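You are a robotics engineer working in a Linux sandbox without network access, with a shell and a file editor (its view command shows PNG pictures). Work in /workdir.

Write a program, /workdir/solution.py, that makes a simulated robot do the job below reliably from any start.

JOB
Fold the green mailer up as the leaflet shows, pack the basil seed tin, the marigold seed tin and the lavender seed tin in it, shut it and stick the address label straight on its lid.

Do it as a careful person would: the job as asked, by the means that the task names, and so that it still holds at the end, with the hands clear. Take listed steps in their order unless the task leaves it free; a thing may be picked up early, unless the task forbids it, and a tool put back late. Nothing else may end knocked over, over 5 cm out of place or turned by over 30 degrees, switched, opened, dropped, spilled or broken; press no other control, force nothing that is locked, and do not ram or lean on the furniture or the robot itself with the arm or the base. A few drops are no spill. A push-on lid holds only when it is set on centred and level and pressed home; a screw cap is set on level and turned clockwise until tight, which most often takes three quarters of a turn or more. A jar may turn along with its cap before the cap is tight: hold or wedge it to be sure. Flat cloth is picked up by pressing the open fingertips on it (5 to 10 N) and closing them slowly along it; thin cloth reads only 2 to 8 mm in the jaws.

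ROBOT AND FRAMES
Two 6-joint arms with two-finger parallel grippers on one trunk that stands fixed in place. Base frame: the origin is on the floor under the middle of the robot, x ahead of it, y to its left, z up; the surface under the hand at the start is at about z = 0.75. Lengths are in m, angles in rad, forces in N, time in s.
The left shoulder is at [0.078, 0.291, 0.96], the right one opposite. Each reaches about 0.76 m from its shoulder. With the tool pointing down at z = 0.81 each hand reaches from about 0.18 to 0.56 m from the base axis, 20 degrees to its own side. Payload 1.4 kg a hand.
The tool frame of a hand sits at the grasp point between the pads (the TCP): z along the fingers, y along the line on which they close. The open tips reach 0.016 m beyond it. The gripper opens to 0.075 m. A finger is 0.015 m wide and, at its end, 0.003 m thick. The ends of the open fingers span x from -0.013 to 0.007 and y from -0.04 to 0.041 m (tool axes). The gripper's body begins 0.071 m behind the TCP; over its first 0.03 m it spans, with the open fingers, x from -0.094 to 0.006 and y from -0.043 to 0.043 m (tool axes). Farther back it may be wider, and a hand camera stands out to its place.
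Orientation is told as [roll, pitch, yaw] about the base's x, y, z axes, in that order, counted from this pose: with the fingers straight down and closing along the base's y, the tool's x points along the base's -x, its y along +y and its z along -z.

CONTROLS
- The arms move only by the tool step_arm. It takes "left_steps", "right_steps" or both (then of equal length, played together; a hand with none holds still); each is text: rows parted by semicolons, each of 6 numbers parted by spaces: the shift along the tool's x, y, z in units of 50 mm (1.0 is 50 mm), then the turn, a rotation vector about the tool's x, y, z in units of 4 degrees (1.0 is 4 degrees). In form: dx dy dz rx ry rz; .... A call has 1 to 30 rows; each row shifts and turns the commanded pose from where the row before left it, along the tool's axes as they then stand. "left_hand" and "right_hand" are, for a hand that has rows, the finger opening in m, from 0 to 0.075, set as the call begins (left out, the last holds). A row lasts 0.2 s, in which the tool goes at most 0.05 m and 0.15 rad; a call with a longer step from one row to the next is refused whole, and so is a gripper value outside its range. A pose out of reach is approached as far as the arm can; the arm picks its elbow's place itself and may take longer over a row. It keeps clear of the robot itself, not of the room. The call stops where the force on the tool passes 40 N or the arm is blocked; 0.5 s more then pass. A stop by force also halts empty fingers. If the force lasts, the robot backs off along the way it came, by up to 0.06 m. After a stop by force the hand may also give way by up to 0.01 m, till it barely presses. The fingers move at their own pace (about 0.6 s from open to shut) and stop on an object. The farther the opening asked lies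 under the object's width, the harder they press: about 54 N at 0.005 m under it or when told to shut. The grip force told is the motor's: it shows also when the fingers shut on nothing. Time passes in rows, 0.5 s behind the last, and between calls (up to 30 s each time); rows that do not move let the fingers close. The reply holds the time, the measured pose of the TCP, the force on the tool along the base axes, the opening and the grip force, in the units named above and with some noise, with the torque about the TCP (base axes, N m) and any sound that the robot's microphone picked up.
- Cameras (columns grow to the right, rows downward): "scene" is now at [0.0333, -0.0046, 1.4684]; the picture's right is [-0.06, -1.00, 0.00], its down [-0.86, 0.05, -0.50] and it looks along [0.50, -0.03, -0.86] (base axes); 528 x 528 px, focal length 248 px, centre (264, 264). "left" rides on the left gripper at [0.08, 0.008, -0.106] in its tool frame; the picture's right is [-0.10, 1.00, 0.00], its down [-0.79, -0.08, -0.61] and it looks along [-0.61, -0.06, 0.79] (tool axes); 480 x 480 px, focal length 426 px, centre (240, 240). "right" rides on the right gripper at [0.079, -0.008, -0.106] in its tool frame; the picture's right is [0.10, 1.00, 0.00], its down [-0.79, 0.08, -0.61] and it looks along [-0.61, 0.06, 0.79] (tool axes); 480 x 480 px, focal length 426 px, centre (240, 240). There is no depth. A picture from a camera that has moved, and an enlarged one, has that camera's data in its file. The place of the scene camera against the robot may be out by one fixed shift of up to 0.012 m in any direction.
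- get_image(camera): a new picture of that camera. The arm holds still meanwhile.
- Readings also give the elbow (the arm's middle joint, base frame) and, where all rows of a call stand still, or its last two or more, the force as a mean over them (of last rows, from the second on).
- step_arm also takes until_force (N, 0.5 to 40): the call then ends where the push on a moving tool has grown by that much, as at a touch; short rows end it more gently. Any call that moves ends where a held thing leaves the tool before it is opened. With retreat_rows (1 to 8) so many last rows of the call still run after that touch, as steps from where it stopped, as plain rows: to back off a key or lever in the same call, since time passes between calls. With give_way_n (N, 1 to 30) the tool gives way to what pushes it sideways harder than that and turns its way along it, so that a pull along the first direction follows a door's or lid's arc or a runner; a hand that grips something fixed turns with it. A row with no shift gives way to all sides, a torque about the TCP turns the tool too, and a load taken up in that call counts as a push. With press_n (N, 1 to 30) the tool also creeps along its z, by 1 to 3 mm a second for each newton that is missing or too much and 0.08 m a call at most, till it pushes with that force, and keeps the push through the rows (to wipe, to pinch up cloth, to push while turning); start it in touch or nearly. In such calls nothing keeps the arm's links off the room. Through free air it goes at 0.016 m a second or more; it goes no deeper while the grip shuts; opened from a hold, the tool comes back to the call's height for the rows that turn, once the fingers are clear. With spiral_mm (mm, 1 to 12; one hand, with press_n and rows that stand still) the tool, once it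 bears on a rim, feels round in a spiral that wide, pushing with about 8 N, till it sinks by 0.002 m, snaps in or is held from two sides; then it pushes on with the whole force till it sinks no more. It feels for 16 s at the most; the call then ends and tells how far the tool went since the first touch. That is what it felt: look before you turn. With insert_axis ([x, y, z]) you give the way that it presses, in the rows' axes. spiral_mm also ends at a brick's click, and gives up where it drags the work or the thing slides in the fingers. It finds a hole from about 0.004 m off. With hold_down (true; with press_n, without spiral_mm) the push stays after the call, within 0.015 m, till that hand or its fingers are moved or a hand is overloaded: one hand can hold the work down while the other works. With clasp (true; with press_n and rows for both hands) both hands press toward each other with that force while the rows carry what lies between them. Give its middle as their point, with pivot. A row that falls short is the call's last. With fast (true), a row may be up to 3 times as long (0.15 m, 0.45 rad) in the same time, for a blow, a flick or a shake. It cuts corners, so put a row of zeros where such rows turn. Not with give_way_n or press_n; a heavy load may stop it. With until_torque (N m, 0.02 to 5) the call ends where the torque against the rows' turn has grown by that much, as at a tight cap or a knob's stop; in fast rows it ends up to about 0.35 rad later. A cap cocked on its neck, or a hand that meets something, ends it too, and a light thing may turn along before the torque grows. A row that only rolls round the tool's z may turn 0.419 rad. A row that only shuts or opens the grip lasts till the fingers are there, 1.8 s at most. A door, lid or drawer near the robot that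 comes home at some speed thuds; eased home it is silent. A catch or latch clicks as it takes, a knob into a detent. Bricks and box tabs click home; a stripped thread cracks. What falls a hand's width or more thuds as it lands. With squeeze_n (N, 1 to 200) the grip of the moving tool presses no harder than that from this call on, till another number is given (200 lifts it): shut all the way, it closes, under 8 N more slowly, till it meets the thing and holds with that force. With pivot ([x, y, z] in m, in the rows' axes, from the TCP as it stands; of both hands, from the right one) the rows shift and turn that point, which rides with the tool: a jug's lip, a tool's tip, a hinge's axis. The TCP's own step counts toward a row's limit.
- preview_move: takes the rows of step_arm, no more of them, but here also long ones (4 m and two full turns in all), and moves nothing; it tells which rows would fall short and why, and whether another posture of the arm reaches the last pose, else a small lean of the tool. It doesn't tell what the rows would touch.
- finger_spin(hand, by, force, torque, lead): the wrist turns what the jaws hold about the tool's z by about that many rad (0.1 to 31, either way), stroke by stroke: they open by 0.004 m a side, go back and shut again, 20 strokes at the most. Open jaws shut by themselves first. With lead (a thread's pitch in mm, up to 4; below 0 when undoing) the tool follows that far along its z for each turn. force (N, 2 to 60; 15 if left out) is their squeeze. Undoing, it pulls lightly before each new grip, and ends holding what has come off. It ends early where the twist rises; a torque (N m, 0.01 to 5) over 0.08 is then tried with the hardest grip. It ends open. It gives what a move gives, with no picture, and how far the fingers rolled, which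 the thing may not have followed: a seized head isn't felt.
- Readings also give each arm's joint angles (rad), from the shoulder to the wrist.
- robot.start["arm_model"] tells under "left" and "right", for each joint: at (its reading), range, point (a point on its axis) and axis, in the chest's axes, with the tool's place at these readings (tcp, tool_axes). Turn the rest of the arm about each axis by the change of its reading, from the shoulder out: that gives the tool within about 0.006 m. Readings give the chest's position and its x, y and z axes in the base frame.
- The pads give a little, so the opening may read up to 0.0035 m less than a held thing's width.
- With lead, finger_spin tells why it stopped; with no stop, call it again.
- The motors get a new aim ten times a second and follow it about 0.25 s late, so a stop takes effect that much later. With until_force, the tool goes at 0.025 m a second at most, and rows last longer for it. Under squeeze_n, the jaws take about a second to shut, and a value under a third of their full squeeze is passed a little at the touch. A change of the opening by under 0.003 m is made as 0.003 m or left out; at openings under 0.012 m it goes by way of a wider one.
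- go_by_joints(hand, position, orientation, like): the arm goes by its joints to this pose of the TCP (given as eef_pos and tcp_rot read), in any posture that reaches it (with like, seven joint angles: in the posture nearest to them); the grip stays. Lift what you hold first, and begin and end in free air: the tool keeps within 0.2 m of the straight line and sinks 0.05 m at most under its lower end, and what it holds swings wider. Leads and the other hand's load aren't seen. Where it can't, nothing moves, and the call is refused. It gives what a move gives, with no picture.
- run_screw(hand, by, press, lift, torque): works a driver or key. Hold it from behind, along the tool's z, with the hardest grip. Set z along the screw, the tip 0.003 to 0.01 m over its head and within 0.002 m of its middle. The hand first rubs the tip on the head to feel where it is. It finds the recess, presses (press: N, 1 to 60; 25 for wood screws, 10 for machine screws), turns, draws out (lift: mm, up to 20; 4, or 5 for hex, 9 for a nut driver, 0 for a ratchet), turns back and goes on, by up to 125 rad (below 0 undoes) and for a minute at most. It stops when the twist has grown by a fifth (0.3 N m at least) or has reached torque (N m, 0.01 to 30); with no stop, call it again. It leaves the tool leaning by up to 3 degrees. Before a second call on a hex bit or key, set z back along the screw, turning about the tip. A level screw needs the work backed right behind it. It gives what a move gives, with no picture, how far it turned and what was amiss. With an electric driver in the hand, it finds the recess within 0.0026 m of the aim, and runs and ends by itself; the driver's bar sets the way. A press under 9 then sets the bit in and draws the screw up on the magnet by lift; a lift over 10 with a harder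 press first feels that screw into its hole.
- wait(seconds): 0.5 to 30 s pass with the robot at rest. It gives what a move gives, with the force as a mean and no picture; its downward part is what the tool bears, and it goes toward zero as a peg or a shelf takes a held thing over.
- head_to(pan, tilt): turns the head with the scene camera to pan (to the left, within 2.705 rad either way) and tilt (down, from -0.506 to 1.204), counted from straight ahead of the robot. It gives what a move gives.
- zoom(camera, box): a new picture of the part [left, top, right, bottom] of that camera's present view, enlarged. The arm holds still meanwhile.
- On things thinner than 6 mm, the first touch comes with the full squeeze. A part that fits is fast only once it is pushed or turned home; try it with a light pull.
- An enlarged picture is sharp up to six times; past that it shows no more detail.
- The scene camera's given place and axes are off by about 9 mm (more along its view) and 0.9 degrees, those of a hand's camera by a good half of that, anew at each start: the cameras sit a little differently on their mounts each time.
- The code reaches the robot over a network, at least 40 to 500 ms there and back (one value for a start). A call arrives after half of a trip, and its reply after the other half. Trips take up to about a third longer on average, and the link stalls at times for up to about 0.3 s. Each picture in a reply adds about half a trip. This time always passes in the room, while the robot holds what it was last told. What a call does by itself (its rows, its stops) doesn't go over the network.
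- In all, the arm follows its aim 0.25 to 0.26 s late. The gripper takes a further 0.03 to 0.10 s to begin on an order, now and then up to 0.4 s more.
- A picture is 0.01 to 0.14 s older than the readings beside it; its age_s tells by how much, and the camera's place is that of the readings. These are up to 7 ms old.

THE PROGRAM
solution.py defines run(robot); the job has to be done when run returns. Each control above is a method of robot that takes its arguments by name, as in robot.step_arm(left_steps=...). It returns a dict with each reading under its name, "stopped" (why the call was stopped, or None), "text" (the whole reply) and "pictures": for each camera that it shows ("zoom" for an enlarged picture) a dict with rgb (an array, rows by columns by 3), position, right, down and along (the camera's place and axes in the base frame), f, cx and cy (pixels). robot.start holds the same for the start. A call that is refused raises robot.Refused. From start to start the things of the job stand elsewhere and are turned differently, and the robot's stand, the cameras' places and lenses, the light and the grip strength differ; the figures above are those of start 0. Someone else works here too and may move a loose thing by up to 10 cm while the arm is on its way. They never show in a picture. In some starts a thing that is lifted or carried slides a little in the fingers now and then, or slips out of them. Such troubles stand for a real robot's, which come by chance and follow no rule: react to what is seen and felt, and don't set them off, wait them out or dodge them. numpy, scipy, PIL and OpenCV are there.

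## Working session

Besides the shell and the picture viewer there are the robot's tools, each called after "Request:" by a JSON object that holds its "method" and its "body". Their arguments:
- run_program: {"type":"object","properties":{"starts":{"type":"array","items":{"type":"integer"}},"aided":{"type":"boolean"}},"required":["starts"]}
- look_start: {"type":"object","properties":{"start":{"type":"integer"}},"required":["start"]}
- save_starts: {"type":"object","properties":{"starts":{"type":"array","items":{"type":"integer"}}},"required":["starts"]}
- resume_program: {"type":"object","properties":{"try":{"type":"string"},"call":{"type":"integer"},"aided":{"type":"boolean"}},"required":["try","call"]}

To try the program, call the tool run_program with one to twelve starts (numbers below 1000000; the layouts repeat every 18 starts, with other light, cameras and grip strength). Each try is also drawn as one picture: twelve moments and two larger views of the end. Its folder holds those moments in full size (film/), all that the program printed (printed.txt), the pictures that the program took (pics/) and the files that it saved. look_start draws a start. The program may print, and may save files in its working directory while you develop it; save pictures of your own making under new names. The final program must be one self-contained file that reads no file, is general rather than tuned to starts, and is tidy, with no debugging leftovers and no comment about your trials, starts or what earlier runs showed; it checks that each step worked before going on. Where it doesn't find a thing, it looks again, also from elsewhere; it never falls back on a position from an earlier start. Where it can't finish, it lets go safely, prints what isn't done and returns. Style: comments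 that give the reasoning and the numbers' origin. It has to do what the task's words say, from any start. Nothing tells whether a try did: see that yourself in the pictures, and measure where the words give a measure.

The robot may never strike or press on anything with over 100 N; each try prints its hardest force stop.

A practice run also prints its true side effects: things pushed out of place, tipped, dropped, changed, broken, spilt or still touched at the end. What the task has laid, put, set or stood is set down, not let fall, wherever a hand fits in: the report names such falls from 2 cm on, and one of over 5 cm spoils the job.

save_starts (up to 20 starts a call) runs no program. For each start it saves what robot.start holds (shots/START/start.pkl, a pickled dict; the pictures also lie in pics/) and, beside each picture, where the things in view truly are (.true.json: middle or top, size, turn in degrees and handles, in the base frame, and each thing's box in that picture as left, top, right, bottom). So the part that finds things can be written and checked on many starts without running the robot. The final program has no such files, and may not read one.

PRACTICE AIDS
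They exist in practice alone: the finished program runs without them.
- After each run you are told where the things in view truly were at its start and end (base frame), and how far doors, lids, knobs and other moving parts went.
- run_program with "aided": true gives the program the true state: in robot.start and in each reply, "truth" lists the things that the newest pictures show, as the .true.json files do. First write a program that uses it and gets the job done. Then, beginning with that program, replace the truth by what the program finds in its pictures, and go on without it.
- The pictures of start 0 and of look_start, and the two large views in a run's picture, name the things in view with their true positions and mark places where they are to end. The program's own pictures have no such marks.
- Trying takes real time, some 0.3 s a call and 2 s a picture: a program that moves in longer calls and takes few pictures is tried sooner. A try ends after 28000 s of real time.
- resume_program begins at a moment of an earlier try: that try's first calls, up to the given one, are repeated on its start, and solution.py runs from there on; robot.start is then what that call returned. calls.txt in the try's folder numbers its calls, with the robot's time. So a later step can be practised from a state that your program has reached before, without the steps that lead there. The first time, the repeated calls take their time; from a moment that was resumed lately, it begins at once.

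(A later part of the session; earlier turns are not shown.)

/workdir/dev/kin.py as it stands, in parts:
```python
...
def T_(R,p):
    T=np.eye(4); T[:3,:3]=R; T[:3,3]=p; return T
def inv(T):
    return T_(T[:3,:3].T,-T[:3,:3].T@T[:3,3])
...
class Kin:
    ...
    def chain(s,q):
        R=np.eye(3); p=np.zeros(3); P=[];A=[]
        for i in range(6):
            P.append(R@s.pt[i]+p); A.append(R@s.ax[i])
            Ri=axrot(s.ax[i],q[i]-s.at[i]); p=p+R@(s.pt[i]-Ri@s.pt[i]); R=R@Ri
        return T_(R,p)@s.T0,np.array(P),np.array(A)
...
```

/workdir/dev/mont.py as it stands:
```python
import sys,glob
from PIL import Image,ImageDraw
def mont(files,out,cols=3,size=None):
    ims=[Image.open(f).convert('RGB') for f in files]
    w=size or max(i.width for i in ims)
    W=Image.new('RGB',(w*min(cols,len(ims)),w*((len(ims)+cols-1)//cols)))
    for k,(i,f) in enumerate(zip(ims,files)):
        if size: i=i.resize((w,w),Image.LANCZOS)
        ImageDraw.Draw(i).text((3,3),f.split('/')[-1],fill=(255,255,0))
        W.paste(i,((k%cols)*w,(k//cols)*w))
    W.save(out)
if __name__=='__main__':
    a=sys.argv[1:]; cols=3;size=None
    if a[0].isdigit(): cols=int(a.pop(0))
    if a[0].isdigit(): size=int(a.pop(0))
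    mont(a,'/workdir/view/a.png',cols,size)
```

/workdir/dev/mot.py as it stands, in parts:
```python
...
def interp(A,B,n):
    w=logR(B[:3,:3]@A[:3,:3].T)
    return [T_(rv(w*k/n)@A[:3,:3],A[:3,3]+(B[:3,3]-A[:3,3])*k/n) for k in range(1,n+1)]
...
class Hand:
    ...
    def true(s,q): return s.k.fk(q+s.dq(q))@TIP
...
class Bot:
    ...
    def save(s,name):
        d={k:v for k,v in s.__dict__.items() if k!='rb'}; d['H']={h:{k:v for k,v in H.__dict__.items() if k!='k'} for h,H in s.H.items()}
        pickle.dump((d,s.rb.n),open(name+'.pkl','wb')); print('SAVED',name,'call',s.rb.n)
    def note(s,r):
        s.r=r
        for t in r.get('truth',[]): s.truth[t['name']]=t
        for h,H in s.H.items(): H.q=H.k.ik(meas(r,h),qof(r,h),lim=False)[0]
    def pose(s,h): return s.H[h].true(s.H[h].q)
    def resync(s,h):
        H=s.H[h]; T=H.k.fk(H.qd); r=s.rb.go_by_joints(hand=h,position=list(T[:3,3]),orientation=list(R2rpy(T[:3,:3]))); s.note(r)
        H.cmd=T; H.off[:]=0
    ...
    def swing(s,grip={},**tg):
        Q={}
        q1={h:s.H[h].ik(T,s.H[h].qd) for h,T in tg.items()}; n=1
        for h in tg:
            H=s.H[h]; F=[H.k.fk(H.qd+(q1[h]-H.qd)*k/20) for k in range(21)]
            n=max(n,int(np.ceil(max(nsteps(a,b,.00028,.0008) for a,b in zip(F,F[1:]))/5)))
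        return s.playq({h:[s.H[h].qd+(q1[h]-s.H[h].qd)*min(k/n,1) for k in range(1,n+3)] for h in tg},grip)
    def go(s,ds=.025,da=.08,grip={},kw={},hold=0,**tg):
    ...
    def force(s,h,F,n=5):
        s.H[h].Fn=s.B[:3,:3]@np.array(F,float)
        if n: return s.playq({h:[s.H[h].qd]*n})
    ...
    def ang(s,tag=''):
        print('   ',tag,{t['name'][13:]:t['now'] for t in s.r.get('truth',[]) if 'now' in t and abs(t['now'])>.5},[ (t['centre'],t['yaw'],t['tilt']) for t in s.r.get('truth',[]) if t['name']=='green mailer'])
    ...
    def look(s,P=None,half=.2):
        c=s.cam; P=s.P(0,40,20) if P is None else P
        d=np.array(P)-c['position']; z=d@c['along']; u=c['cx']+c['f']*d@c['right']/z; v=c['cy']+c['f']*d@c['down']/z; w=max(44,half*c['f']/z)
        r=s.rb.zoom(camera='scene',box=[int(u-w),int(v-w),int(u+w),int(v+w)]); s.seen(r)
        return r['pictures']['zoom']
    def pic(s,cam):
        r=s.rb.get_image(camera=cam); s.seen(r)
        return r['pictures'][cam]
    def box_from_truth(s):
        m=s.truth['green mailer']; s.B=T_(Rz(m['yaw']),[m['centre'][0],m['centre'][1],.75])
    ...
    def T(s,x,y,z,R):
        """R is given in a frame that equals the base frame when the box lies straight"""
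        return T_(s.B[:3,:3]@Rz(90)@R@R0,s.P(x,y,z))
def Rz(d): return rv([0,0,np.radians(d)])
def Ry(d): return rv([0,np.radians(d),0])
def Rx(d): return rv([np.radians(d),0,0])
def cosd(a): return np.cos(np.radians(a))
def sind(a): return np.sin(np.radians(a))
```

```bash
cd /workdir; python3 - <<'EOF'
import pickle,numpy as np
np.set_printoptions(precision=1,suppress=True,linewidth=200)
L=pickle.load(open('runs/016_start16/log.pkl','rb'))
h='left'
D=np.array([(l[h]['m']-l[h]['j'])*1e3 for l in L]); print(D.mean(0),D.std(0))
A=[l for l in L if l['p']==0]
for a,l in list(zip(A,A[1:]))[:30]:
    print('%-6s'%l['kind'],' | '.join('%5.0f %4.0f %4.0f'%((l[h]['c'][j]-a[h]['c'][j])*1e3,(l[h]['j'][j]-a[h]['j'][j])*1e3,(l[h]['c'][j]-l[h]['j'][j])*1e3) for j in range(6)))
EOF
```

```text
[ 0.2  0.   0.3 -0.6  0.1  0.4] [0.7 1.  1.4 1.2 0.9 0.9]
move2      0    0   -4 |    45   33   20 |   -18  -12  -16 |    20    3    5 |   -10   -7  -16 |    -5    0    8
move2     -5   -2   -7 |    15   13   22 |    -5   -4  -17 |    -8    0   -3 |   -17  -14  -19 |    -4   -1    4
move6     15    3    5 |     4    7   19 |     9   -3   -5 |   -14   -8   -8 |   -10  -14  -16 |    31   20   15
move2    -17   -5   -6 |   -17   -2    5 |     2    0   -3 |   -19  -16  -12 |    19    2    2 |    15   16   14
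move2     -9   -9   -6 |    18    2   20 |    13    2    8 |    19   -4   11 |   -11    0  -10 |     7    7   14
move6     -2   -5   -3 |   -69  -21  -28 |     7    7    8 |    10   18    4 |    27    3   15 |   -26   -5   -7
w          0    0   -3 |     0   -4  -24 |     0    0    8 |     0    0    4 |     0    3   12 |     0    0   -7
move2     17    9    5 |    -7   -9  -21 |     2    5    5 |   -24  -11   -9 |    10   11   11 |    20    2   11
move2     10   10    5 |   -41  -36  -26 |    13    7   11 |   -11   -5  -15 |    -9    2   -0 |   -22   -2   -9
move6    -15   -5   -5 |    29    0    2 |   -13   -2   -0 |    18    0    3 |     9    0    9 |    -9   -9   -9
move2     16    5    6 |   -19    0  -17 |   -15   -2  -13 |   -17    0  -14 |   -16    0   -7 |    14    0    5
move2     -1    0    6 |    46   10   20 |    13    0   -1 |     1   -7   -5 |    -0   -2   -5 |   -14   -3   -6
move6     11   12    5 |    26   26   20 |    12    4    8 |    19   -2   15 |     8    0    3 |    23    8    9
w          0    0    5 |     0    0   20 |     0    0    8 |     0    0   15 |     0    0    3 |     0    2    7
move2     -6   -3    1 |    19   23   16 |   -16   -2   -7 |    14   21    8 |     2    0    4 |   -30  -12  -11
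move2    -14   -9   -4 |   -26   -2   -8 |   -15   -4  -17 |    13   13    8 |    -6    2   -4 |    29    3   15
move6     -9  -12   -1 |    41   13   21 |    16    0   -1 |   -13    0   -5 |     9    0    5 |   -16   -1    0
move2     10    5    4 |   -25    0   -5 |   -16   -1  -16 |    16    3    7 |   -28   -4  -18 |   -16   -9   -6
move2     -5    0   -1 |    14    0    9 |   -20  -23  -14 |   -10    0   -2 |     0   -5  -13 |    -0   -2   -5
move6     12    6    5 |     7    0   16 |    14    2   -1 |   -14   -9   -7 |    23    2    7 |   -14   -7  -12
w          0    0    5 |     0    0   16 |     0    0   -1 |     0   -1   -6 |     0    0    7 |     0   -1  -11
move2    -17   -6   -6 |   -50  -13  -21 |    14    9    4 |     3    0   -3 |   -18    0  -11 |    32   10   11
move2    -11  -15   -2 |   -36  -38  -19 |   -15    0  -11 |     1   -2   -1 |     3    0   -8 |    23   21   13
move6     -6   -4   -4 |    -7   -2  -23 |   -15   -9  -17 |     3    0    3 |    -8    0  -16 |   -26   -2  -10
move2      5    2   -0 |    28    0    4 |    -7   -4  -20 |    -7    0   -5 |   -19  -21  -14 |   -29  -31   -8
move2     16   10    5 |   -43  -19  -19 |    -8   -3  -26 |    21    3   13 |    27    0   13 |    -5   -4   -9
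move6     14   13    6 |    26    2    5 |    -5  -21   -9 |   -24    2  -13 |     3    5   11 |   -18  -17  -10
w          0    0    6 |     0    0    5 |     0    0   -9 |     0    0  -13 |     0    0   11 |     0   -2   -8
move2      2    0    8 |    25    3   27 |    -1    0  -10 |   -21  -19  -14 |   -20   -2   -7 |    40   16   16
move2    -10   -4    2 |     3   11   19 |    19    0    9 |     7   -2   -5 |     6    0   -1 |     4    5   15
```

```bash
cd /workdir; cat > dev/e7.py <<'EOF'
def run(robot):
    b=Bot(robot); b.box_from_truth(); T=b.T
    b.look()
    RL=Rz(-90)@Ry(-33)
    O=T_(np.eye(3),[0,-.025,0])
    G=lambda y,z,t=10,l=0:T(62,y,z,Rx(l)@Rz(90)@Rx(-t))@O
    b.swing(left=T(-68,10,100,RL),right=G(-112,100),grip={'left':.07,'right':.05}); b.resync('left'); b.resync('right')
    b.go(left=T(-68,10,20,RL),hold=2); b.go(left=T(-68,10,5,RL),hold=2)
    b.force('left',[0,0,-11]); b.rep('hold','left')
    b.save('s1'); b.look(); 
    def rep(t):
        p=(inv(b.B)@b.pose('right')@inv(O))[:3,3]*1000
        print(t,np.round(p,1),np.round(inv(b.B)[:3,:3]@b.r['right_ft_force'],1),{t['name'][13:]:t['now'] for t in b.r.get('truth',[]) if 'now' in t and abs(t['now'])>.2},[(t['centre'],t['yaw'],t['tilt']) for t in b.r.get('truth',[]) if t['name']=='green mailer'])
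    for rep_ in range(2):
        b.go(right=G(-112,12),hold=2); rep('hover'); b.go(right=G(-112,-1),ds=.004,hold=2); rep('down')
        b.go(right=G(-103,-1),ds=.003); rep('slide')
        b.force('right',[0,3,0]); rep('push')
        b.go(right=[G(-53.5-49.5*cosd(a),49.5*sind(a),10+a*.7) for a in (10,20,30)],ds=.005); rep('lift')
        b.look(); b.pic('right')
        b.force('right',[0,0,0],0); b.go(right=[G(-115,30,30),G(-115,30,10)]); rep('off')
    b.save('s2')
EOF
cat dev/kin.py dev/mot.py dev/e7.py > solution.py
```

```text
(no output)
```

Request:
{"method": "run_program", "body": {"starts": [3], "aided": true}}

```text
start 3: the program ran to its end; ended at 36 s after 24 calls; force stops 0; side effects: sp mailer is still touched; picture: runs/017_start3/film.png
truly, at the start (base frame, m): green mailer middle [0.461, -0.066, 0.751], turned -93.0 degrees; basil seed tin middle [0.474, 0.274, 0.782], turned -87.0 degrees; green mailer inside top [0.465, -0.066, 0.752], turned -93.0 degrees; marigold seed tin middle [0.478, 0.198, 0.782], turned -87.0 degrees; lavender seed tin middle [0.55, 0.278, 0.782], turned -87.0 degrees; address label middle [0.524, -0.42, 0.825], turned -90.0 degrees; label feeder middle [0.56, -0.42, 0.787], turned -90.0 degrees; green mailer right inner wall middle [0.453, -0.231, 0.751], turned to 0.0 degrees (shut 90.0, open 0.0); green mailer right front ear middle [0.379, -0.168, 0.751], turned to -0.0 degrees (shut 90.0, open 0.0); green mailer right wall top middle [0.454, -0.204, 0.751], turned to 0.0 degrees (shut 90.0, open 0.0); seed tin tray middle [0.514, 0.238, 0.765], turned -87.0 degrees; green mailer right outer wall middle [0.455, -0.177, 0.751], turned to -0.0 degrees (shut 90.0, open 0.0); tomato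 seed tin middle [0.554, 0.202, 0.782], turned -87.0 degrees; green mailer right back ear middle [0.532, -0.176, 0.751], turned to 0.0 degrees (shut 90.0, open 0.0)
truly, at the end (base frame, m): green mailer middle [0.463, -0.067, 0.751], turned -92.0 degrees; green mailer inside top [0.467, -0.067, 0.752], turned -92.0 degrees; marigold seed tin middle [0.478, 0.198, 0.782], turned -87.0 degrees; green mailer left outer wall middle [0.466, 0.044, 0.751], turned to 0.0 degrees (shut 90.0, open 0.0); green mailer left wall top middle [0.467, 0.071, 0.751], turned to -0.0 degrees (shut 90.0, open 0.0); green mailer right front ear middle [0.383, -0.171, 0.751], turned to 0.0 degrees (shut 90.0, open 0.0); green mailer left back ear middle [0.543, 0.037, 0.751], turned to 0.0 degrees (shut 90.0, open 0.0); green mailer front wall middle [0.385, -0.065, 0.751], turned to 0.1 degrees (shut 90.0, open 0.0); green mailer left inner wall middle [0.468, 0.098, 0.751], turned to -0.0 degrees (shut 90.0, open 0.0); green mailer left front ear middle [0.389, 0.042, 0.751], turned to 0.0 degrees (shut 90.0, open 0.0); green mailer back wall middle [0.542, -0.069, 0.751], turned to 0.0 degrees (shut 90.0, open 0.0); green mailer right outer wall middle [0.46, -0.178, 0.751], turned to -0.0 degrees (shut 90.0, open 0.0); green mailer right wall top middle [0.459, -0.205, 0.751], turned to 0.0 degrees (shut 90.0, open 0.0); green mailer left lid wing middle [0.624, 0.024, 0.751], turned to 0.0 degrees (shut 90.0, open 0.0); green mailer right inner wall middle [0.459, -0.232, 0.751], turned to 0.0 degrees (shut 90.0, open 0.0); green mailer lid middle [0.619, -0.071, 0.751], turned to -0.0 degrees (shut 90.0, open 0.0)
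truly, parts that move: green mailer right inner wall turns from 90 (shut) to 0 (open) degrees: 0 at the start, 0 to 0 on the way, 0 at the end; green mailer right front ear turns from 90 (shut) to 0 (open) degrees: -0 at the start, -0 to -0 on the way, 0 at the end; green mailer right wall top turns from 90 (shut) to 0 (open) degrees: 0 at the start, 0 to 0 on the way, 0 at the end; green mailer right outer wall turns from 90 (shut) to 0 (open) degrees: -0 at the start, -0 to -0 on the way, -0 at the end; green mailer right back ear turns from 90 (shut) to 0 (open) degrees: 0 at the start, 0 to 0 on the way, 0 at the end; green mailer left outer wall turns from 90 (shut) to 0 (open) degrees: -0 at the start, -0 to -0 on the way, 0 at the end; green mailer left wall top turns from 90 (shut) to 0 (open) degrees: 0 at the start, 0 to 0 on the way, -0 at the end; green mailer left back ear turns from 90 (shut) to 0 (open) degrees: 0 at the start, 0 to 0 on the way, 0 at the end
hold l p=[-68.8   7.4   3.7] err=[-0.8 -2.6 -1.3] rot=0.9 F=[ 0.6 -0.1 16.4] w=69.8 {} ([0.0, 0.0, 1.0], -93.0, 0)
SAVED s1 call 7
hover [  63.8 -115.8    9.6] [-0.2 -0.6  0.5] {} [([0.461, -0.066, 0.751], -93.0, 0)]
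down [  63.2 -115.     0.9] [-0.6  0.1  5.6] {} [([0.461, -0.066, 0.751], -93.0, 0)]
slide [  63.5 -114.4    1.2] [ 0.2 -3.6  3.6] {} [([0.461, -0.066, 0.751], -93.0, 0)]
push [ 57.5 -83.6   6.8] [ 1.3 -0.9 -1. ] {} [([0.462, -0.066, 0.751], -93.0, 0)]
lift [ 56.8 -83.7  31.1] [-1.2  1.  -0.4] {} [([0.462, -0.066, 0.751], -93.0, 0)]
off [  62.6 -111.8   29.1] [ 1.7 -1.8  1. ] {} [([0.462, -0.066, 0.751], -93.0, 0)]
hover [  63.8 -114.    10. ] [-0.9  0.1  0.1] {} [([0.462, -0.066, 0.751], -93.0, 0)]
down [  62.6 -112.9    1. ] [-0.9  0.1  5. ] {} [([0.462, -0.066, 0.751], -93.0, 0)]
slide [  62.8 -112.2    1.1] [ 1.6 -2.8  4.2] {} [([0.462, -0.066, 0.751], -93.0, 0)]
push [  62.2 -100.1    2.5] [ 0.4 -3.  -0.2] {} [([0.463, -0.067, 0.751], -92.0, 0)]
lift [ 56.8 -82.7  32.8] [-1.2  1.5 -2. ] {} [([0.463, -0.067, 0.751], -92.0, 0)]
off [  61.5 -111.6   29.1] [ 1.3 -1.1  1.5] {} [([0.463, -0.067, 0.751], -92.0, 0)]
SAVED s2 call 24
```

```bash
cd /workdir; cat dev/rect.py; python3 - <<'EOF'
import json,numpy as np
for s in range(18):
    d={}
    for c in('scene','left','right'):
        for t in json.load(open(f'shots/{s}/pics/000_{c}.true.json'))['things']: d[t['name']]=t
    g=lambda n:(d[n]['centre'][:2],d[n].get('yaw')) if n in d else None
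    print(s,g('green mailer'),g('seed tin tray'),g('address label'),[ (n,g(n)) for n in d if 'mailer' not in n and 'tin' not in n and 'label' not in n])
EOF
```

```text
import sys; sys.path.insert(0,'dev')
from kin import *
import cv2
D=pickle.load(open('runs/006_start3/data.pkl','rb'))
def proj(c,P):
    d=P-c['position']; z=d@c['along']; return np.stack([c['cx']+c['f']*(d@c['right'])/z,c['cy']+c['f']*(d@c['down'])/z],-1)
B=T_(rv([0,0,np.radians(-93)]),[.461,-.066,.752])
S=3000
xs=np.arange(-.21,.21,1/S); ys=np.arange(.28,-.13,-1/S)
X,Y=np.meshgrid(xs,ys); P=np.stack([X,Y,0*X],-1)@B[:3,:3].T+B[:3,3]
out=None
for d in D[:5]:
    uv=proj(d['pic'],P).astype(np.float32)
    im=cv2.remap(d['pic']['rgb'],uv[...,0]-.5,uv[...,1]-.5,cv2.INTER_CUBIC); ok=(uv>2).all(-1)&(uv<526).all(-1)
    if out is None: out=im
    else: out[ok]=im[ok]
cv2.imwrite('view/rect.png',out[...,::-1])
0 ([0.395, -0.069], -108.0) None ([0.475, -0.37], -90.0) []
1 ([0.396, -0.032], -62.0) ([0.442, 0.298], -85.0) ([0.474, -0.37], -90.0) []
2 ([0.408, -0.004], -129.0) None ([0.474, -0.37], -90.0) []
3 ([0.461, -0.066], -93.0) ([0.514, 0.238], -87.0) ([0.524, -0.42], -90.0) []
4 ([0.336, -0.229], -111.0) None ([0.424, -0.52], -90.0) []
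5 ([0.411, -0.179], -120.0) None ([0.474, -0.52], -90.0) []
6 ([0.444, -0.03], -80.0) None None []
7 ([0.462, -0.082], -119.0) ([0.493, 0.273], -87.0) ([0.524, -0.37], -90.0) [('calculator zero key', ([0.616, -0.594], None))]
8 ([0.47, -0.003], -73.0) None None []
9 ([0.296, -0.103], -72.0) ([0.358, 0.22], -85.0) ([0.373, -0.427], -90.0) []
10 ([0.382, 0.058], -116.0) ([0.442, 0.344], -88.0) ([0.474, -0.32], -90.0) []
11 ([0.358, 0.045], -72.0) ([0.402, 0.38], -90.0) ([0.424, -0.32], -90.0) []
12 ([0.434, -0.145], -120.0) None ([0.524, -0.47], -90.0) []
13 ([0.365, -0.153], -118.0) ([0.397, 0.158], -91.0) ([0.424, -0.52], -90.0) []
14 ([0.353, -0.132], -80.0) None ([0.424, -0.47], -90.0) []
15 ([0.328, -0.122], -95.0) None ([0.424, -0.47], -90.0) []
16 ([0.442, -0.103], -85.0) ([0.515, 0.209], -92.0) ([0.513, -0.475], -90.0) []
17 ([0.482, -0.14], -115.0) ([0.548, 0.169], -86.0) ([0.574, -0.47], -90.0) []
```

```bash
cd /workdir; python3 - <<'EOF'
import pickle,numpy as np,cv2
def proj(c,P):
    d=P-c['position']; z=d@c['along']; return np.stack([c['cx']+c['f']*(d@c['right'])/z,c['cy']+c['f']*(d@c['down'])/z],-1)
S=420
xs=np.arange(.85,.05,-1/S); ys=np.arange(.55,-.65,-1/S)
Y,X=np.meshgrid(ys,xs); P=np.stack([X,Y,0*X+.75],-1)
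ims=[]
for s in range(18):
    c=pickle.load(open(f'shots/{s}/start.pkl','rb'))['pictures']['scene']
    uv=proj(c,P).astype(np.float32); im=cv2.remap(c['rgb'],uv[...,0]-.5,uv[...,1]-.5,cv2.INTER_CUBIC)
    im=(255*(im/255)**.7).astype(np.uint8)
    for x in(.1,.2,.3,.4,.5,.6,.7): r=int((.85-x)*S); im[r,::6]=(255,255,0); cv2.putText(im,str(x),(2,r),0,.35,(255,255,0))
    cv2.putText(im,str(s),(40,20),0,.7,(255,0,0),2); ims.append(im)
for k in range(2):
    cv2.imwrite(f'view/all{k}.png',np.vstack([np.hstack(ims[9*k+3*i:9*k+3*i+3]) for i in range(3)])[...,::-1])
EOF
```

```text
(no output)
```

View /workdir/view/all0.png

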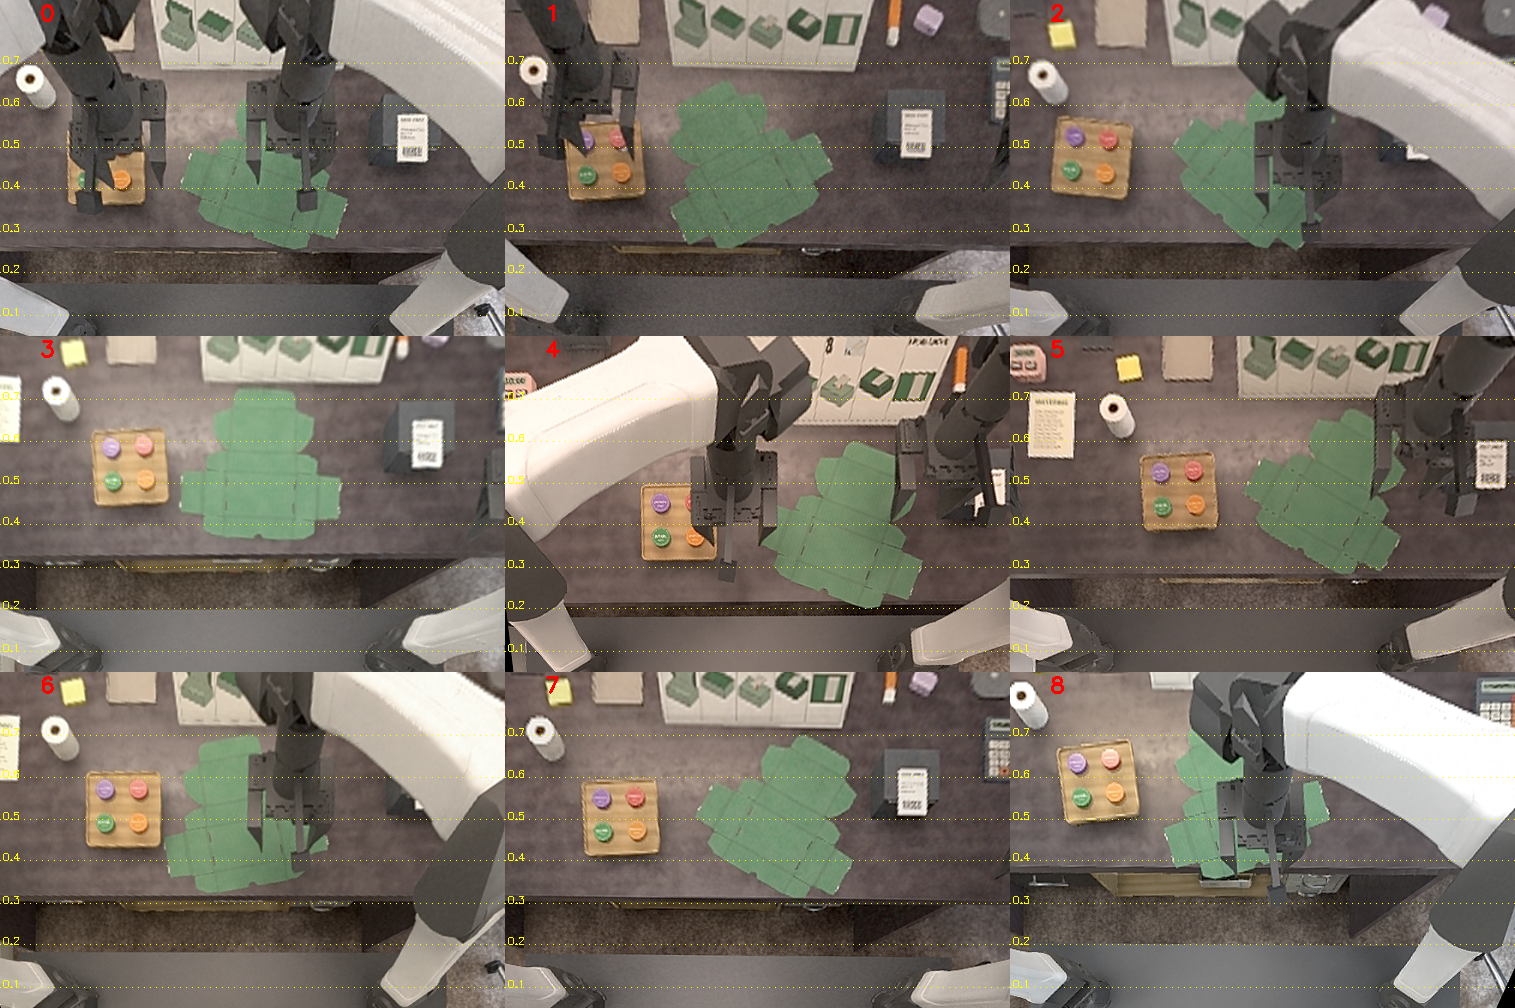

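View /workdir/view/all1.png

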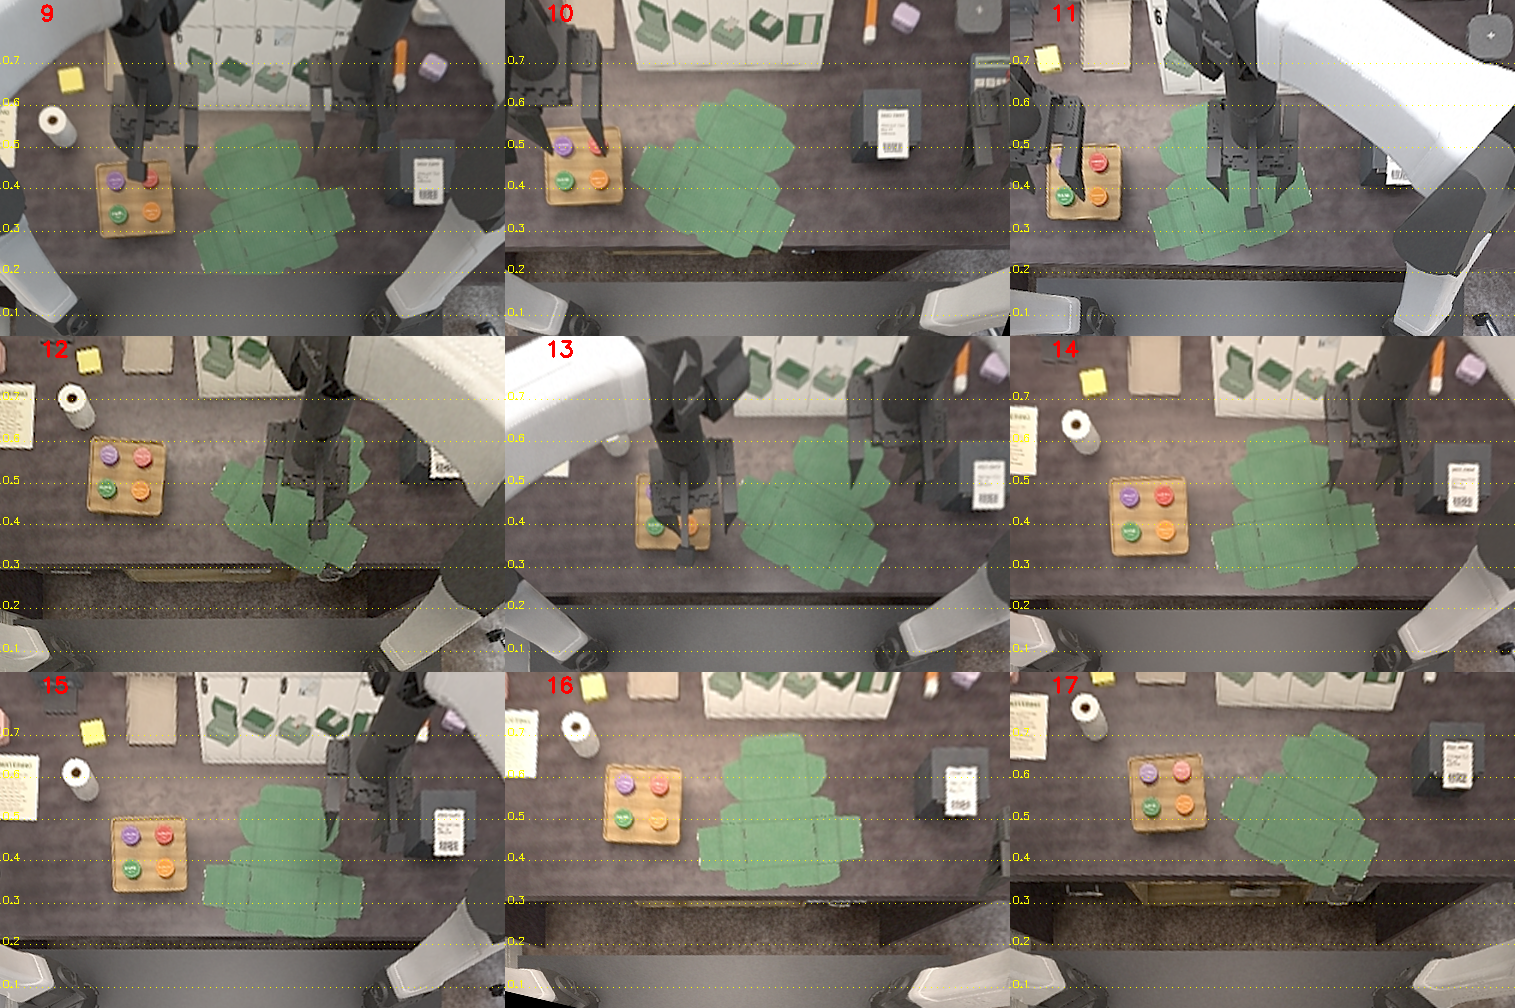

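```bash
cd /workdir; cat > dev/e7.py <<'EOF'
def run(robot):
    b=Bot(robot); b.box_from_truth(); T=b.T
    b.look()
    RL=Rz(-90)@Ry(-10)
    O=T_(np.eye(3),[0,-.021,0])
    G=lambda y,z,t=35,l=22:T(55,y,z,Rx(l)@Rz(90)@Rx(-t))@O
    b.swing(left=T(0,10,100,RL),right=T(200,-100,150,Rz(60)),grip={'left':.07,'right':.04}); b.resync('left'); b.resync('right')
    b.go(left=T(0,10,20,RL),hold=2); b.go(left=T(0,10,5,RL),hold=2)
    b.force('left',[0,0,-5]); b.rep('hold','left')
    b.go(left=T(0,-85,5,RL),ds=.01,hold=2); b.rep('drag','left')
    b.force('left',[0,0,0]); b.go(left=T(0,-80,40,RL),hold=2); b.look(); b.ang(); b.box_from_truth()
    RL=Rz(-90)@Ry(-33)
    b.go(left=T(-68,0,20,RL),hold=2); b.go(left=T(-68,0,5,RL),hold=2)
    b.force('left',[0,0,-11]); b.rep('hold','left')
    def rep(t):
        p=(inv(b.B)@b.pose('right')@inv(O))[:3,3]*1000
        print(t,np.round(p,1),np.round(inv(b.B)[:3,:3]@b.r['right_ft_force'],1),{t['name'][13:]:t['now'] for t in b.r.get('truth',[]) if 'now' in t and abs(t['now'])>.2},[(t['centre'],t['yaw'],t['tilt']) for t in b.r.get('truth',[]) if t['name']=='green mailer'])
    b.swing(right=G(-118,60)); b.save('s1')
    b.go(right=[G(-118,10),G(-112,-14),G(-100,-14)],ds=.01,hold=2); b.look(); rep('under')
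    def arc(a):
        r=np.interp(a,[0,30,60,200],[45,42,40,40])
        return G(-53.5-r*cosd(a),1+r*sind(a))
    cur=0
    for top in (20,45,70,90,110,130,150,165):
        b.go(right=[arc(a) for a in np.arange(cur,top+1,5)],ds=.008,hold=2); rep('top %d'%top)
        if top in(45,110,150): b.look()
        cur=max(0,top-70)
        b.go(right=[arc(a) for a in np.arange(top,cur-1,-5)],ds=.008,hold=2); rep('back %d'%cur)
    b.look()
    r=b.rb.wait(seconds=10); b.note(r); rep('wait10')
    b.save('s2')
EOF
cat dev/kin.py dev/mot.py dev/e7.py > solution.py
```

```text
(no output)
```

Request:
{"method": "run_program", "body": {"starts": [3], "aided": true}}

```text
start 3: the program crashed; ended at 0 s after 1 calls; force stops 0; side effects: none; picture: runs/018_start3/film.png
truly, at the start (base frame, m): green mailer middle [0.461, -0.066, 0.751], turned -93.0 degrees; basil seed tin middle [0.474, 0.274, 0.782], turned -87.0 degrees; green mailer inside top [0.465, -0.066, 0.752], turned -93.0 degrees; marigold seed tin middle [0.478, 0.198, 0.782], turned -87.0 degrees; lavender seed tin middle [0.55, 0.278, 0.782], turned -87.0 degrees; address label middle [0.524, -0.42, 0.825], turned -90.0 degrees; label feeder middle [0.56, -0.42, 0.787], turned -90.0 degrees; green mailer right inner wall middle [0.453, -0.231, 0.751], turned to 0.0 degrees (shut 90.0, open 0.0); green mailer right front ear middle [0.379, -0.168, 0.751], turned to -0.0 degrees (shut 90.0, open 0.0); green mailer right wall top middle [0.454, -0.204, 0.751], turned to 0.0 degrees (shut 90.0, open 0.0); seed tin tray middle [0.514, 0.238, 0.765], turned -87.0 degrees; green mailer right outer wall middle [0.455, -0.177, 0.751], turned to -0.0 degrees (shut 90.0, open 0.0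); tomato seed tin middle [0.554, 0.202, 0.782], turned -87.0 degrees; green mailer right back ear middle [0.532, -0.176, 0.751], turned to 0.0 degrees (shut 90.0, open 0.0)
truly, at the end (base frame, m): green mailer middle [0.461, -0.066, 0.751], turned -93.0 degrees; basil seed tin middle [0.474, 0.274, 0.782], turned -87.0 degrees; green mailer inside top [0.465, -0.066, 0.752], turned -93.0 degrees; marigold seed tin middle [0.478, 0.198, 0.782], turned -87.0 degrees; lavender seed tin middle [0.55, 0.278, 0.782], turned -87.0 degrees; address label middle [0.524, -0.42, 0.825], turned -90.0 degrees; label feeder middle [0.56, -0.42, 0.787], turned -90.0 degrees; green mailer right inner wall middle [0.453, -0.231, 0.751], turned to 0.0 degrees (shut 90.0, open 0.0); green mailer right front ear middle [0.379, -0.168, 0.751], turned to -0.0 degrees (shut 90.0, open 0.0); green mailer right wall top middle [0.454, -0.204, 0.751], turned to 0.0 degrees (shut 90.0, open 0.0); seed tin tray middle [0.514, 0.238, 0.765], turned -87.0 degrees; green mailer right outer wall middle [0.455, -0.177, 0.751], turned to -0.0 degrees (shut 90.0, open 0.0); tomato seed tin middle [0.554, 0.202, 0.782], turned -87.0 degrees; green mailer right back ear middle [0.532, -0.176, 0.751], turned to 0.0 degrees (shut 90.0, open 0.0)
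truly, parts that move: green mailer right inner wall turns from 90 (shut) to 0 (open) degrees: 0 at the start, 0 to 0 on the way, 0 at the end; green mailer right front ear turns from 90 (shut) to 0 (open) degrees: -0 at the start, -0 to -0 on the way, -0 at the end; green mailer right wall top turns from 90 (shut) to 0 (open) degrees: 0 at the start, 0 to 0 on the way, 0 at the end; green mailer right outer wall turns from 90 (shut) to 0 (open) degrees: -0 at the start, -0 to -0 on the way, -0 at the end; green mailer right back ear turns from 90 (shut) to 0 (open) degrees: 0 at the start, 0 to 0 on the way, 0 at the end
Traceback (most recent call last):
  File "solution.py", line 190, in run
    b.swing(left=T(0,10,100,RL),right=T(200,-100,150,Rz(60)),grip={'left':.07,'right':.04}); b.resync('left'); b.resync('right')
    ~~~~~~~^^^^^^^^^^^^^^^^^^^^^^^^^^^^^^^^^^^^^^^^^^^^^^^^^^^^^^^^^^^^^^^^^^^^^^^^^^^^^^^^
  File "solution.py", line 134, in swing
    q1={h:s.H[h].ik(T,s.H[h].qd) for h,T in tg.items()}; n=1
          ~~~~~~~~~^^^^^^^^^^^^^
  File "solution.py", line 80, in ik
    if e>1e-3 or m<.03: raise Unreach('%s %s e=%.4f q=%s'%(s.h,np.round(T[:3,3],3),e,np.round(q,2)))
                        ^^^^^^^^^^^^^^^^^^^^^^^^^^^^^^^^^^^^^^^^^^^^^^^^^^^^^^^^^^^^^^^^^^^^^^^^^^^^
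<run_path>.Unreach: left [ 0.471 -0.067  0.85 ] e=0.0438 q=[ 0.76  1.09  0.65  1.21  1.44 -0.85]
```

```bash
cd /workdir; sed -i 's/RL=Rz(-90)@Ry(-10)/RL=Rz(-80)@Ry(-30)/; s/right=T(200,-100,150,Rz(60))/right=T(200,-100,150,Rz(60)@Ry(-20))/' dev/e7.py; cat dev/kin.py dev/mot.py dev/e7.py > solution.py; python3 - <<'EOF'
import pickle,numpy as np
np.set_printoptions(precision=4,suppress=True)
s=pickle.load(open('shots/3/start.pkl','rb'))
import sys; sys.path.insert(0,'dev')
from kin import *
k=Kin(s['arm_model']['left'],np.array(s['chest position']))
print(k.rng)
for q in ([0,0,0,0,0,0],[0,0,np.pi/2,0,np.pi/2,0]):
    T,P,A=k.chain(np.array(q,float)); print(np.c_[P,A]); print(T)
EOF
```

```text
[[-2.5831  3.0194]
 [-1.5359  2.0595]
 [ 0.0349  3.0543]
 [-1.5359  1.5359]
 [ 0.0349  3.1067]
 [-2.0595  2.0595]]
[[ 0.0599  0.3     0.919   0.      0.     -1.    ]
 [ 0.0798  0.3     0.9599  0.0001  1.      0.    ]
 [ 0.0799  0.2999  1.2239  0.0001  1.     -0.    ]
 [ 0.0199  0.3     1.469   0.0001  1.     -0.    ]
 [-0.0196  0.3     1.543  -1.      0.0001 -0.    ]
 [ 0.02    0.2647  1.543   0.      1.     -0.    ]]
[[ 1.     -0.0001 -0.0001  0.0639]
 [-0.0001  0.0001 -1.      0.1338]
 [ 0.0001  1.      0.0001  1.5431]
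 [ 0.      0.      0.      1.    ]]
[[ 0.0599  0.3     0.919   0.      0.     -1.    ]
 [ 0.0798  0.3     0.9599  0.0001  1.      0.    ]
 [ 0.0799  0.2999  1.2239  0.0001  1.     -0.    ]
 [ 0.3249  0.2999  1.2839  0.0001  1.      0.    ]
 [ 0.399   0.3     1.3234 -0.      0.      1.    ]
 [ 0.4343  0.3     1.2838 -1.      0.      0.    ]]
[[ 0.      0.      1.      0.5652]
 [ 0.0001  1.     -0.      0.3   ]
 [-1.      0.0001  0.      1.2399]
 [ 0.      0.      0.      1.    ]]
```

Request:
{"method": "run_program", "body": {"starts": [3], "aided": true}}

```text
start 3: the program ran to its end; ended at 107 s after 39 calls; force stops 0; side effects: sp mailer is still touched; picture: runs/019_start3/film.png
truly, at the start (base frame, m): green mailer middle [0.461, -0.066, 0.751], turned -93.0 degrees; basil seed tin middle [0.474, 0.274, 0.782], turned -87.0 degrees; green mailer inside top [0.465, -0.066, 0.752], turned -93.0 degrees; marigold seed tin middle [0.478, 0.198, 0.782], turned -87.0 degrees; lavender seed tin middle [0.55, 0.278, 0.782], turned -87.0 degrees; address label middle [0.524, -0.42, 0.825], turned -90.0 degrees; label feeder middle [0.56, -0.42, 0.787], turned -90.0 degrees; green mailer right inner wall middle [0.453, -0.231, 0.751], turned to 0.0 degrees (shut 90.0, open 0.0); green mailer right front ear middle [0.379, -0.168, 0.751], turned to -0.0 degrees (shut 90.0, open 0.0); green mailer right wall top middle [0.454, -0.204, 0.751], turned to 0.0 degrees (shut 90.0, open 0.0); seed tin tray middle [0.514, 0.238, 0.765], turned -87.0 degrees; green mailer right outer wall middle [0.455, -0.177, 0.751], turned to -0.0 degrees (shut 90.0, open 0.0); tomato seed tin middle [0.554, 0.202, 0.782], turned -87.0 degrees; green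 mailer right back ear middle [0.532, -0.176, 0.751], turned to 0.0 degrees (shut 90.0, open 0.0)
truly, at the end (base frame, m): green mailer middle [0.404, -0.061, 0.751], turned -92.0 degrees; basil seed tin middle [0.474, 0.274, 0.782], turned -87.0 degrees; green mailer inside top [0.408, -0.061, 0.752], turned -92.0 degrees; marigold seed tin middle [0.478, 0.198, 0.782], turned -87.0 degrees; lavender seed tin middle [0.55, 0.278, 0.782], turned -87.0 degrees; address label middle [0.524, -0.42, 0.825], turned -90.0 degrees; green mailer left outer wall middle [0.407, 0.05, 0.751], turned to 0.8 degrees (shut 90.0, open 0.0); green mailer left wall top middle [0.407, 0.078, 0.752], turned to 0.0 degrees (shut 90.0, open 0.0); green mailer left back ear middle [0.483, 0.044, 0.752], turned to 1.3 degrees (shut 90.0, open 0.0); green mailer right front ear middle [0.324, -0.165, 0.751], turned to 0.0 degrees (shut 90.0, open 0.0); green mailer left inner wall middle [0.408, 0.104, 0.752], turned to 0.0 degrees (shut 90.0, open 0.0); green mailer left front ear middle [0.33, 0.048, 0.752], turned to 1.3 degrees (shut 90.0, open 0.0); green mailer front wall middle [0.325, -0.058, 0.751], turned to -0.0 degrees (shut 90.0, open 0.0); green mailer right outer wall middle [0.401, -0.172, 0.751], turned to 0.4 degrees (shut 90.0, open 0.0); green mailer back wall middle [0.482, -0.063, 0.751], turned to 0.0 degrees (shut 90.0, open 0.0); green mailer right wall top middle [0.4, -0.199, 0.751], turned to 0.1 degrees (shut 90.0, open 0.0)
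truly, parts that move: green mailer right inner wall turns from 90 (shut) to 0 (open) degrees: 0 at the start, 0 to 0 on the way, -0 at the end; green mailer right front ear turns from 90 (shut) to 0 (open) degrees: -0 at the start, -0 to -0 on the way, 0 at the end; green mailer right wall top turns from 90 (shut) to 0 (open) degrees: 0 at the start, 0 to 0.1 on the way, 0.1 at the end; green mailer right outer wall turns from 90 (shut) to 0 (open) degrees: -0 at the start, -0 to 0.4 on the way, 0.4 at the end; green mailer right back ear turns from 90 (shut) to 0 (open) degrees: 0 at the start, 0 to 0 on the way, 0 at the end; green mailer back wall turns from 90 (shut) to 0 (open) degrees: -0 at the start, -0 to 0.7 on the way, 0 at the end; green mailer front wall turns from 90 (shut) to 0 (open) degrees: 0 at the start, -0.4 to 14.5 on the way, -0 at the end; green mailer left outer wall turns from 90 (shut) to 0 (open) degrees: -0 at the start, -0 to 4.9 on the way, 0.8 at the end
.4 -5.8 11.2] {'left outer wall': 0.9, 'front wall': -0.3, 'left back ear': 1.3, 'left front ear': 1.3, 'right outer wall': 0.4} [([0.404, -0.061, 0.751], -91.0, 0)]
top 70 [ 53.9 -68.   39.6] [ 0.  -0.5 -1.5] {'left outer wall': 0.9, 'left back ear': 1.3, 'left front ear': 1.3, 'right outer wall': 0.4} [([0.404, -0.061, 0.751], -92.0, 0)]
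back 0 [  59.8 -101.4    2.8] [ 3.1 -5.7 11.7] {'left outer wall': 0.9, 'front wall': -0.4, 'left back ear': 1.3, 'left front ear': 1.3, 'right outer wall': 0.4} [([0.404, -0.061, 0.751], -92.0, 0)]
top 90 [ 55.8 -56.6  39.8] [-0.2 -1.3 -0.3] {'left outer wall': 0.9, 'left back ear': 1.3, 'left front ear': 1.3, 'right outer wall': 0.4} [([0.404, -0.061, 0.751], -92.0, 0)]
back 20 [ 57.6 -97.6  14.2] [-0.4 -0.3  1.3] {'left outer wall': 0.8, 'left back ear': 1.3, 'left front ear': 1.3, 'right outer wall': 0.4} [([0.404, -0.061, 0.751], -92.0, 0)]
top 110 [ 57.5 -44.6  35.6] [ 0.9 -1.8  0.7] {'left outer wall': 0.8, 'left back ear': 1.3, 'right outer wall': 0.4, 'left front ear': 1.3} [([0.404, -0.061, 0.751], -92.0, 0)]
back 40 [ 57.2 -88.1  25.8] [1.1 0.6 1.4] {'left outer wall': 0.8, 'left back ear': 1.3, 'left front ear': 1.3, 'right outer wall': 0.4} [([0.404, -0.061, 0.751], -92.0, 0)]
top 130 [ 57.2 -32.7  29.8] [ 0.8 -2.2  1.7] {'left outer wall': 0.8, 'right outer wall': 0.4, 'left back ear': 1.3, 'left front ear': 1.3} [([0.404, -0.061, 0.751], -92.0, 0)]
back 60 [ 55.7 -75.   36.4] [ 0.7  0.  -0.2] {'left outer wall': 0.8, 'left back ear': 1.3, 'left front ear': 1.3, 'right outer wall': 0.4} [([0.404, -0.061, 0.751], -92.0, 0)]
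top 150 [ 57.7 -23.5  18.6] [ 1.3 -2.2  1.5] {'left outer wall': 0.8, 'right outer wall': 0.4, 'left back ear': 1.3, 'left front ear': 1.3} [([0.404, -0.061, 0.751], -92.0, 0)]
back 80 [ 55.3 -62.3  41.8] [ 0.3  1.6 -1.6] {'left outer wall': 0.8, 'left back ear': 1.3, 'left front ear': 1.3, 'right outer wall': 0.4} [([0.404, -0.061, 0.751], -92.0, 0)]
top 165 [ 57.6 -19.9   9.1] [ 0.2 -0.4  1.3] {'left outer wall': 0.8, 'right outer wall': 0.4, 'left back ear': 1.3, 'left front ear': 1.3} [([0.404, -0.061, 0.751], -92.0, 0)]
back 95 [ 54.  -50.9  42.6] [-0.9  1.2 -1.7] {'left outer wall': 0.8, 'left back ear': 1.3, 'left front ear': 1.3, 'right outer wall': 0.4} [([0.404, -0.061, 0.751], -92.0, 0)]
wait10 [ 54.2 -51.9  42.3] [-0.5  1.1 -2. ] {'left outer wall': 0.8, 'left back ear': 1.3, 'left front ear': 1.3, 'right outer wall': 0.4} [([0.404, -0.061, 0.751], -92.0, 0)]
SAVED s2 call 39
```

```bash
cd /workdir; head -12 runs/019_start3/printed.txt | cut -c1-260; python3 dev/mont.py 3 500 $(ls runs/019_start3/pics/*zoom.png | sed -n 2,4p)
```

```text
hold l p=[2.2 6.1 6.9] err=[ 2.2 -3.8  1.8] rot=0.3 F=[-1.2 -2.6  8.1] w=69.8 {} ([0.0, 0.0, 1.0], -93.0, 0)
drag l p=[ -0.7 -70.9   9.7] err=[-0.7 14.2  4.7] rot=2.6 F=[1.  3.2 5.9] w=69.8 {} ([-5.0, -59.0, 1.0], -93.0, 0)
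     {} [([0.4, -0.059, 0.751], -93.0, 0)]
hold l p=[-72.   -0.7   3.9] err=[-4.  -0.6 -1.1] rot=0.9 F=[-0.3 -0.  16.4] w=69.8 {} ([0.0, 0.0, 1.0], -93.0, 0)
SAVED s1 call 16
under [  60.2 -104.4  -18.8] [ 0.3 -1.3  0.8] {} [([0.4, -0.059, 0.751], -93.0, 0)]
top 20 [  57.8 -104.     8.6] [-1.  -1.  -3.2] {'left outer wall': 1.7, 'front wall': 11.8, 'left back ear': 1.6, 'left front ear': 1.0} [([0.4, -0.059, 0.754], -93.0, 2)]
back 0 [  58.6 -107.4   -5.4] [ 0.  -0.8  1.8] {'left outer wall': 0.9, 'front wall': 1.4, 'left back ear': 1.4, 'left front ear': 1.0} [([0.401, -0.059, 0.751], -93.0, 0)]
top 45 [ 61.  -98.7  19.6] [-0.4 -1.3 -2.5] {'left outer wall': 4.8, 'front wall': 14.5, 'left back ear': 4.6, 'left front ear': 3.9, 'back wall': 0.7} [([0.403, -0.06, 0.758], -92.0, 5)]
back 0 [  59.2 -100.3    3.5] [ 3.4 -5.8 11.2] {'left outer wall': 0.9, 'front wall': -0.3, 'left back ear': 1.3, 'left front ear': 1.3, 'right outer wall': 0.4} [([0.404, -0.061, 0.751], -91.0, 0)]
top 70 [ 53.9 -68.   39.6] [ 0.  -0.5 -1.5] {'left outer wall': 0.9, 'left back ear': 1.3, 'left front ear': 1.3, 'right outer wall': 0.4} [([0.404, -0.061, 0.751], -92.0, 0)]
back 0 [  59.8 -101.4    2.8] [ 3.1 -5.7 11.7] {'left outer wall': 0.9, 'front wall': -0.4, 'left back ear': 1.3, 'left front ear': 1.3, 'right outer wall': 0.4} [([0.404, -0.061, 0.751], -92.0, 0)]
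```

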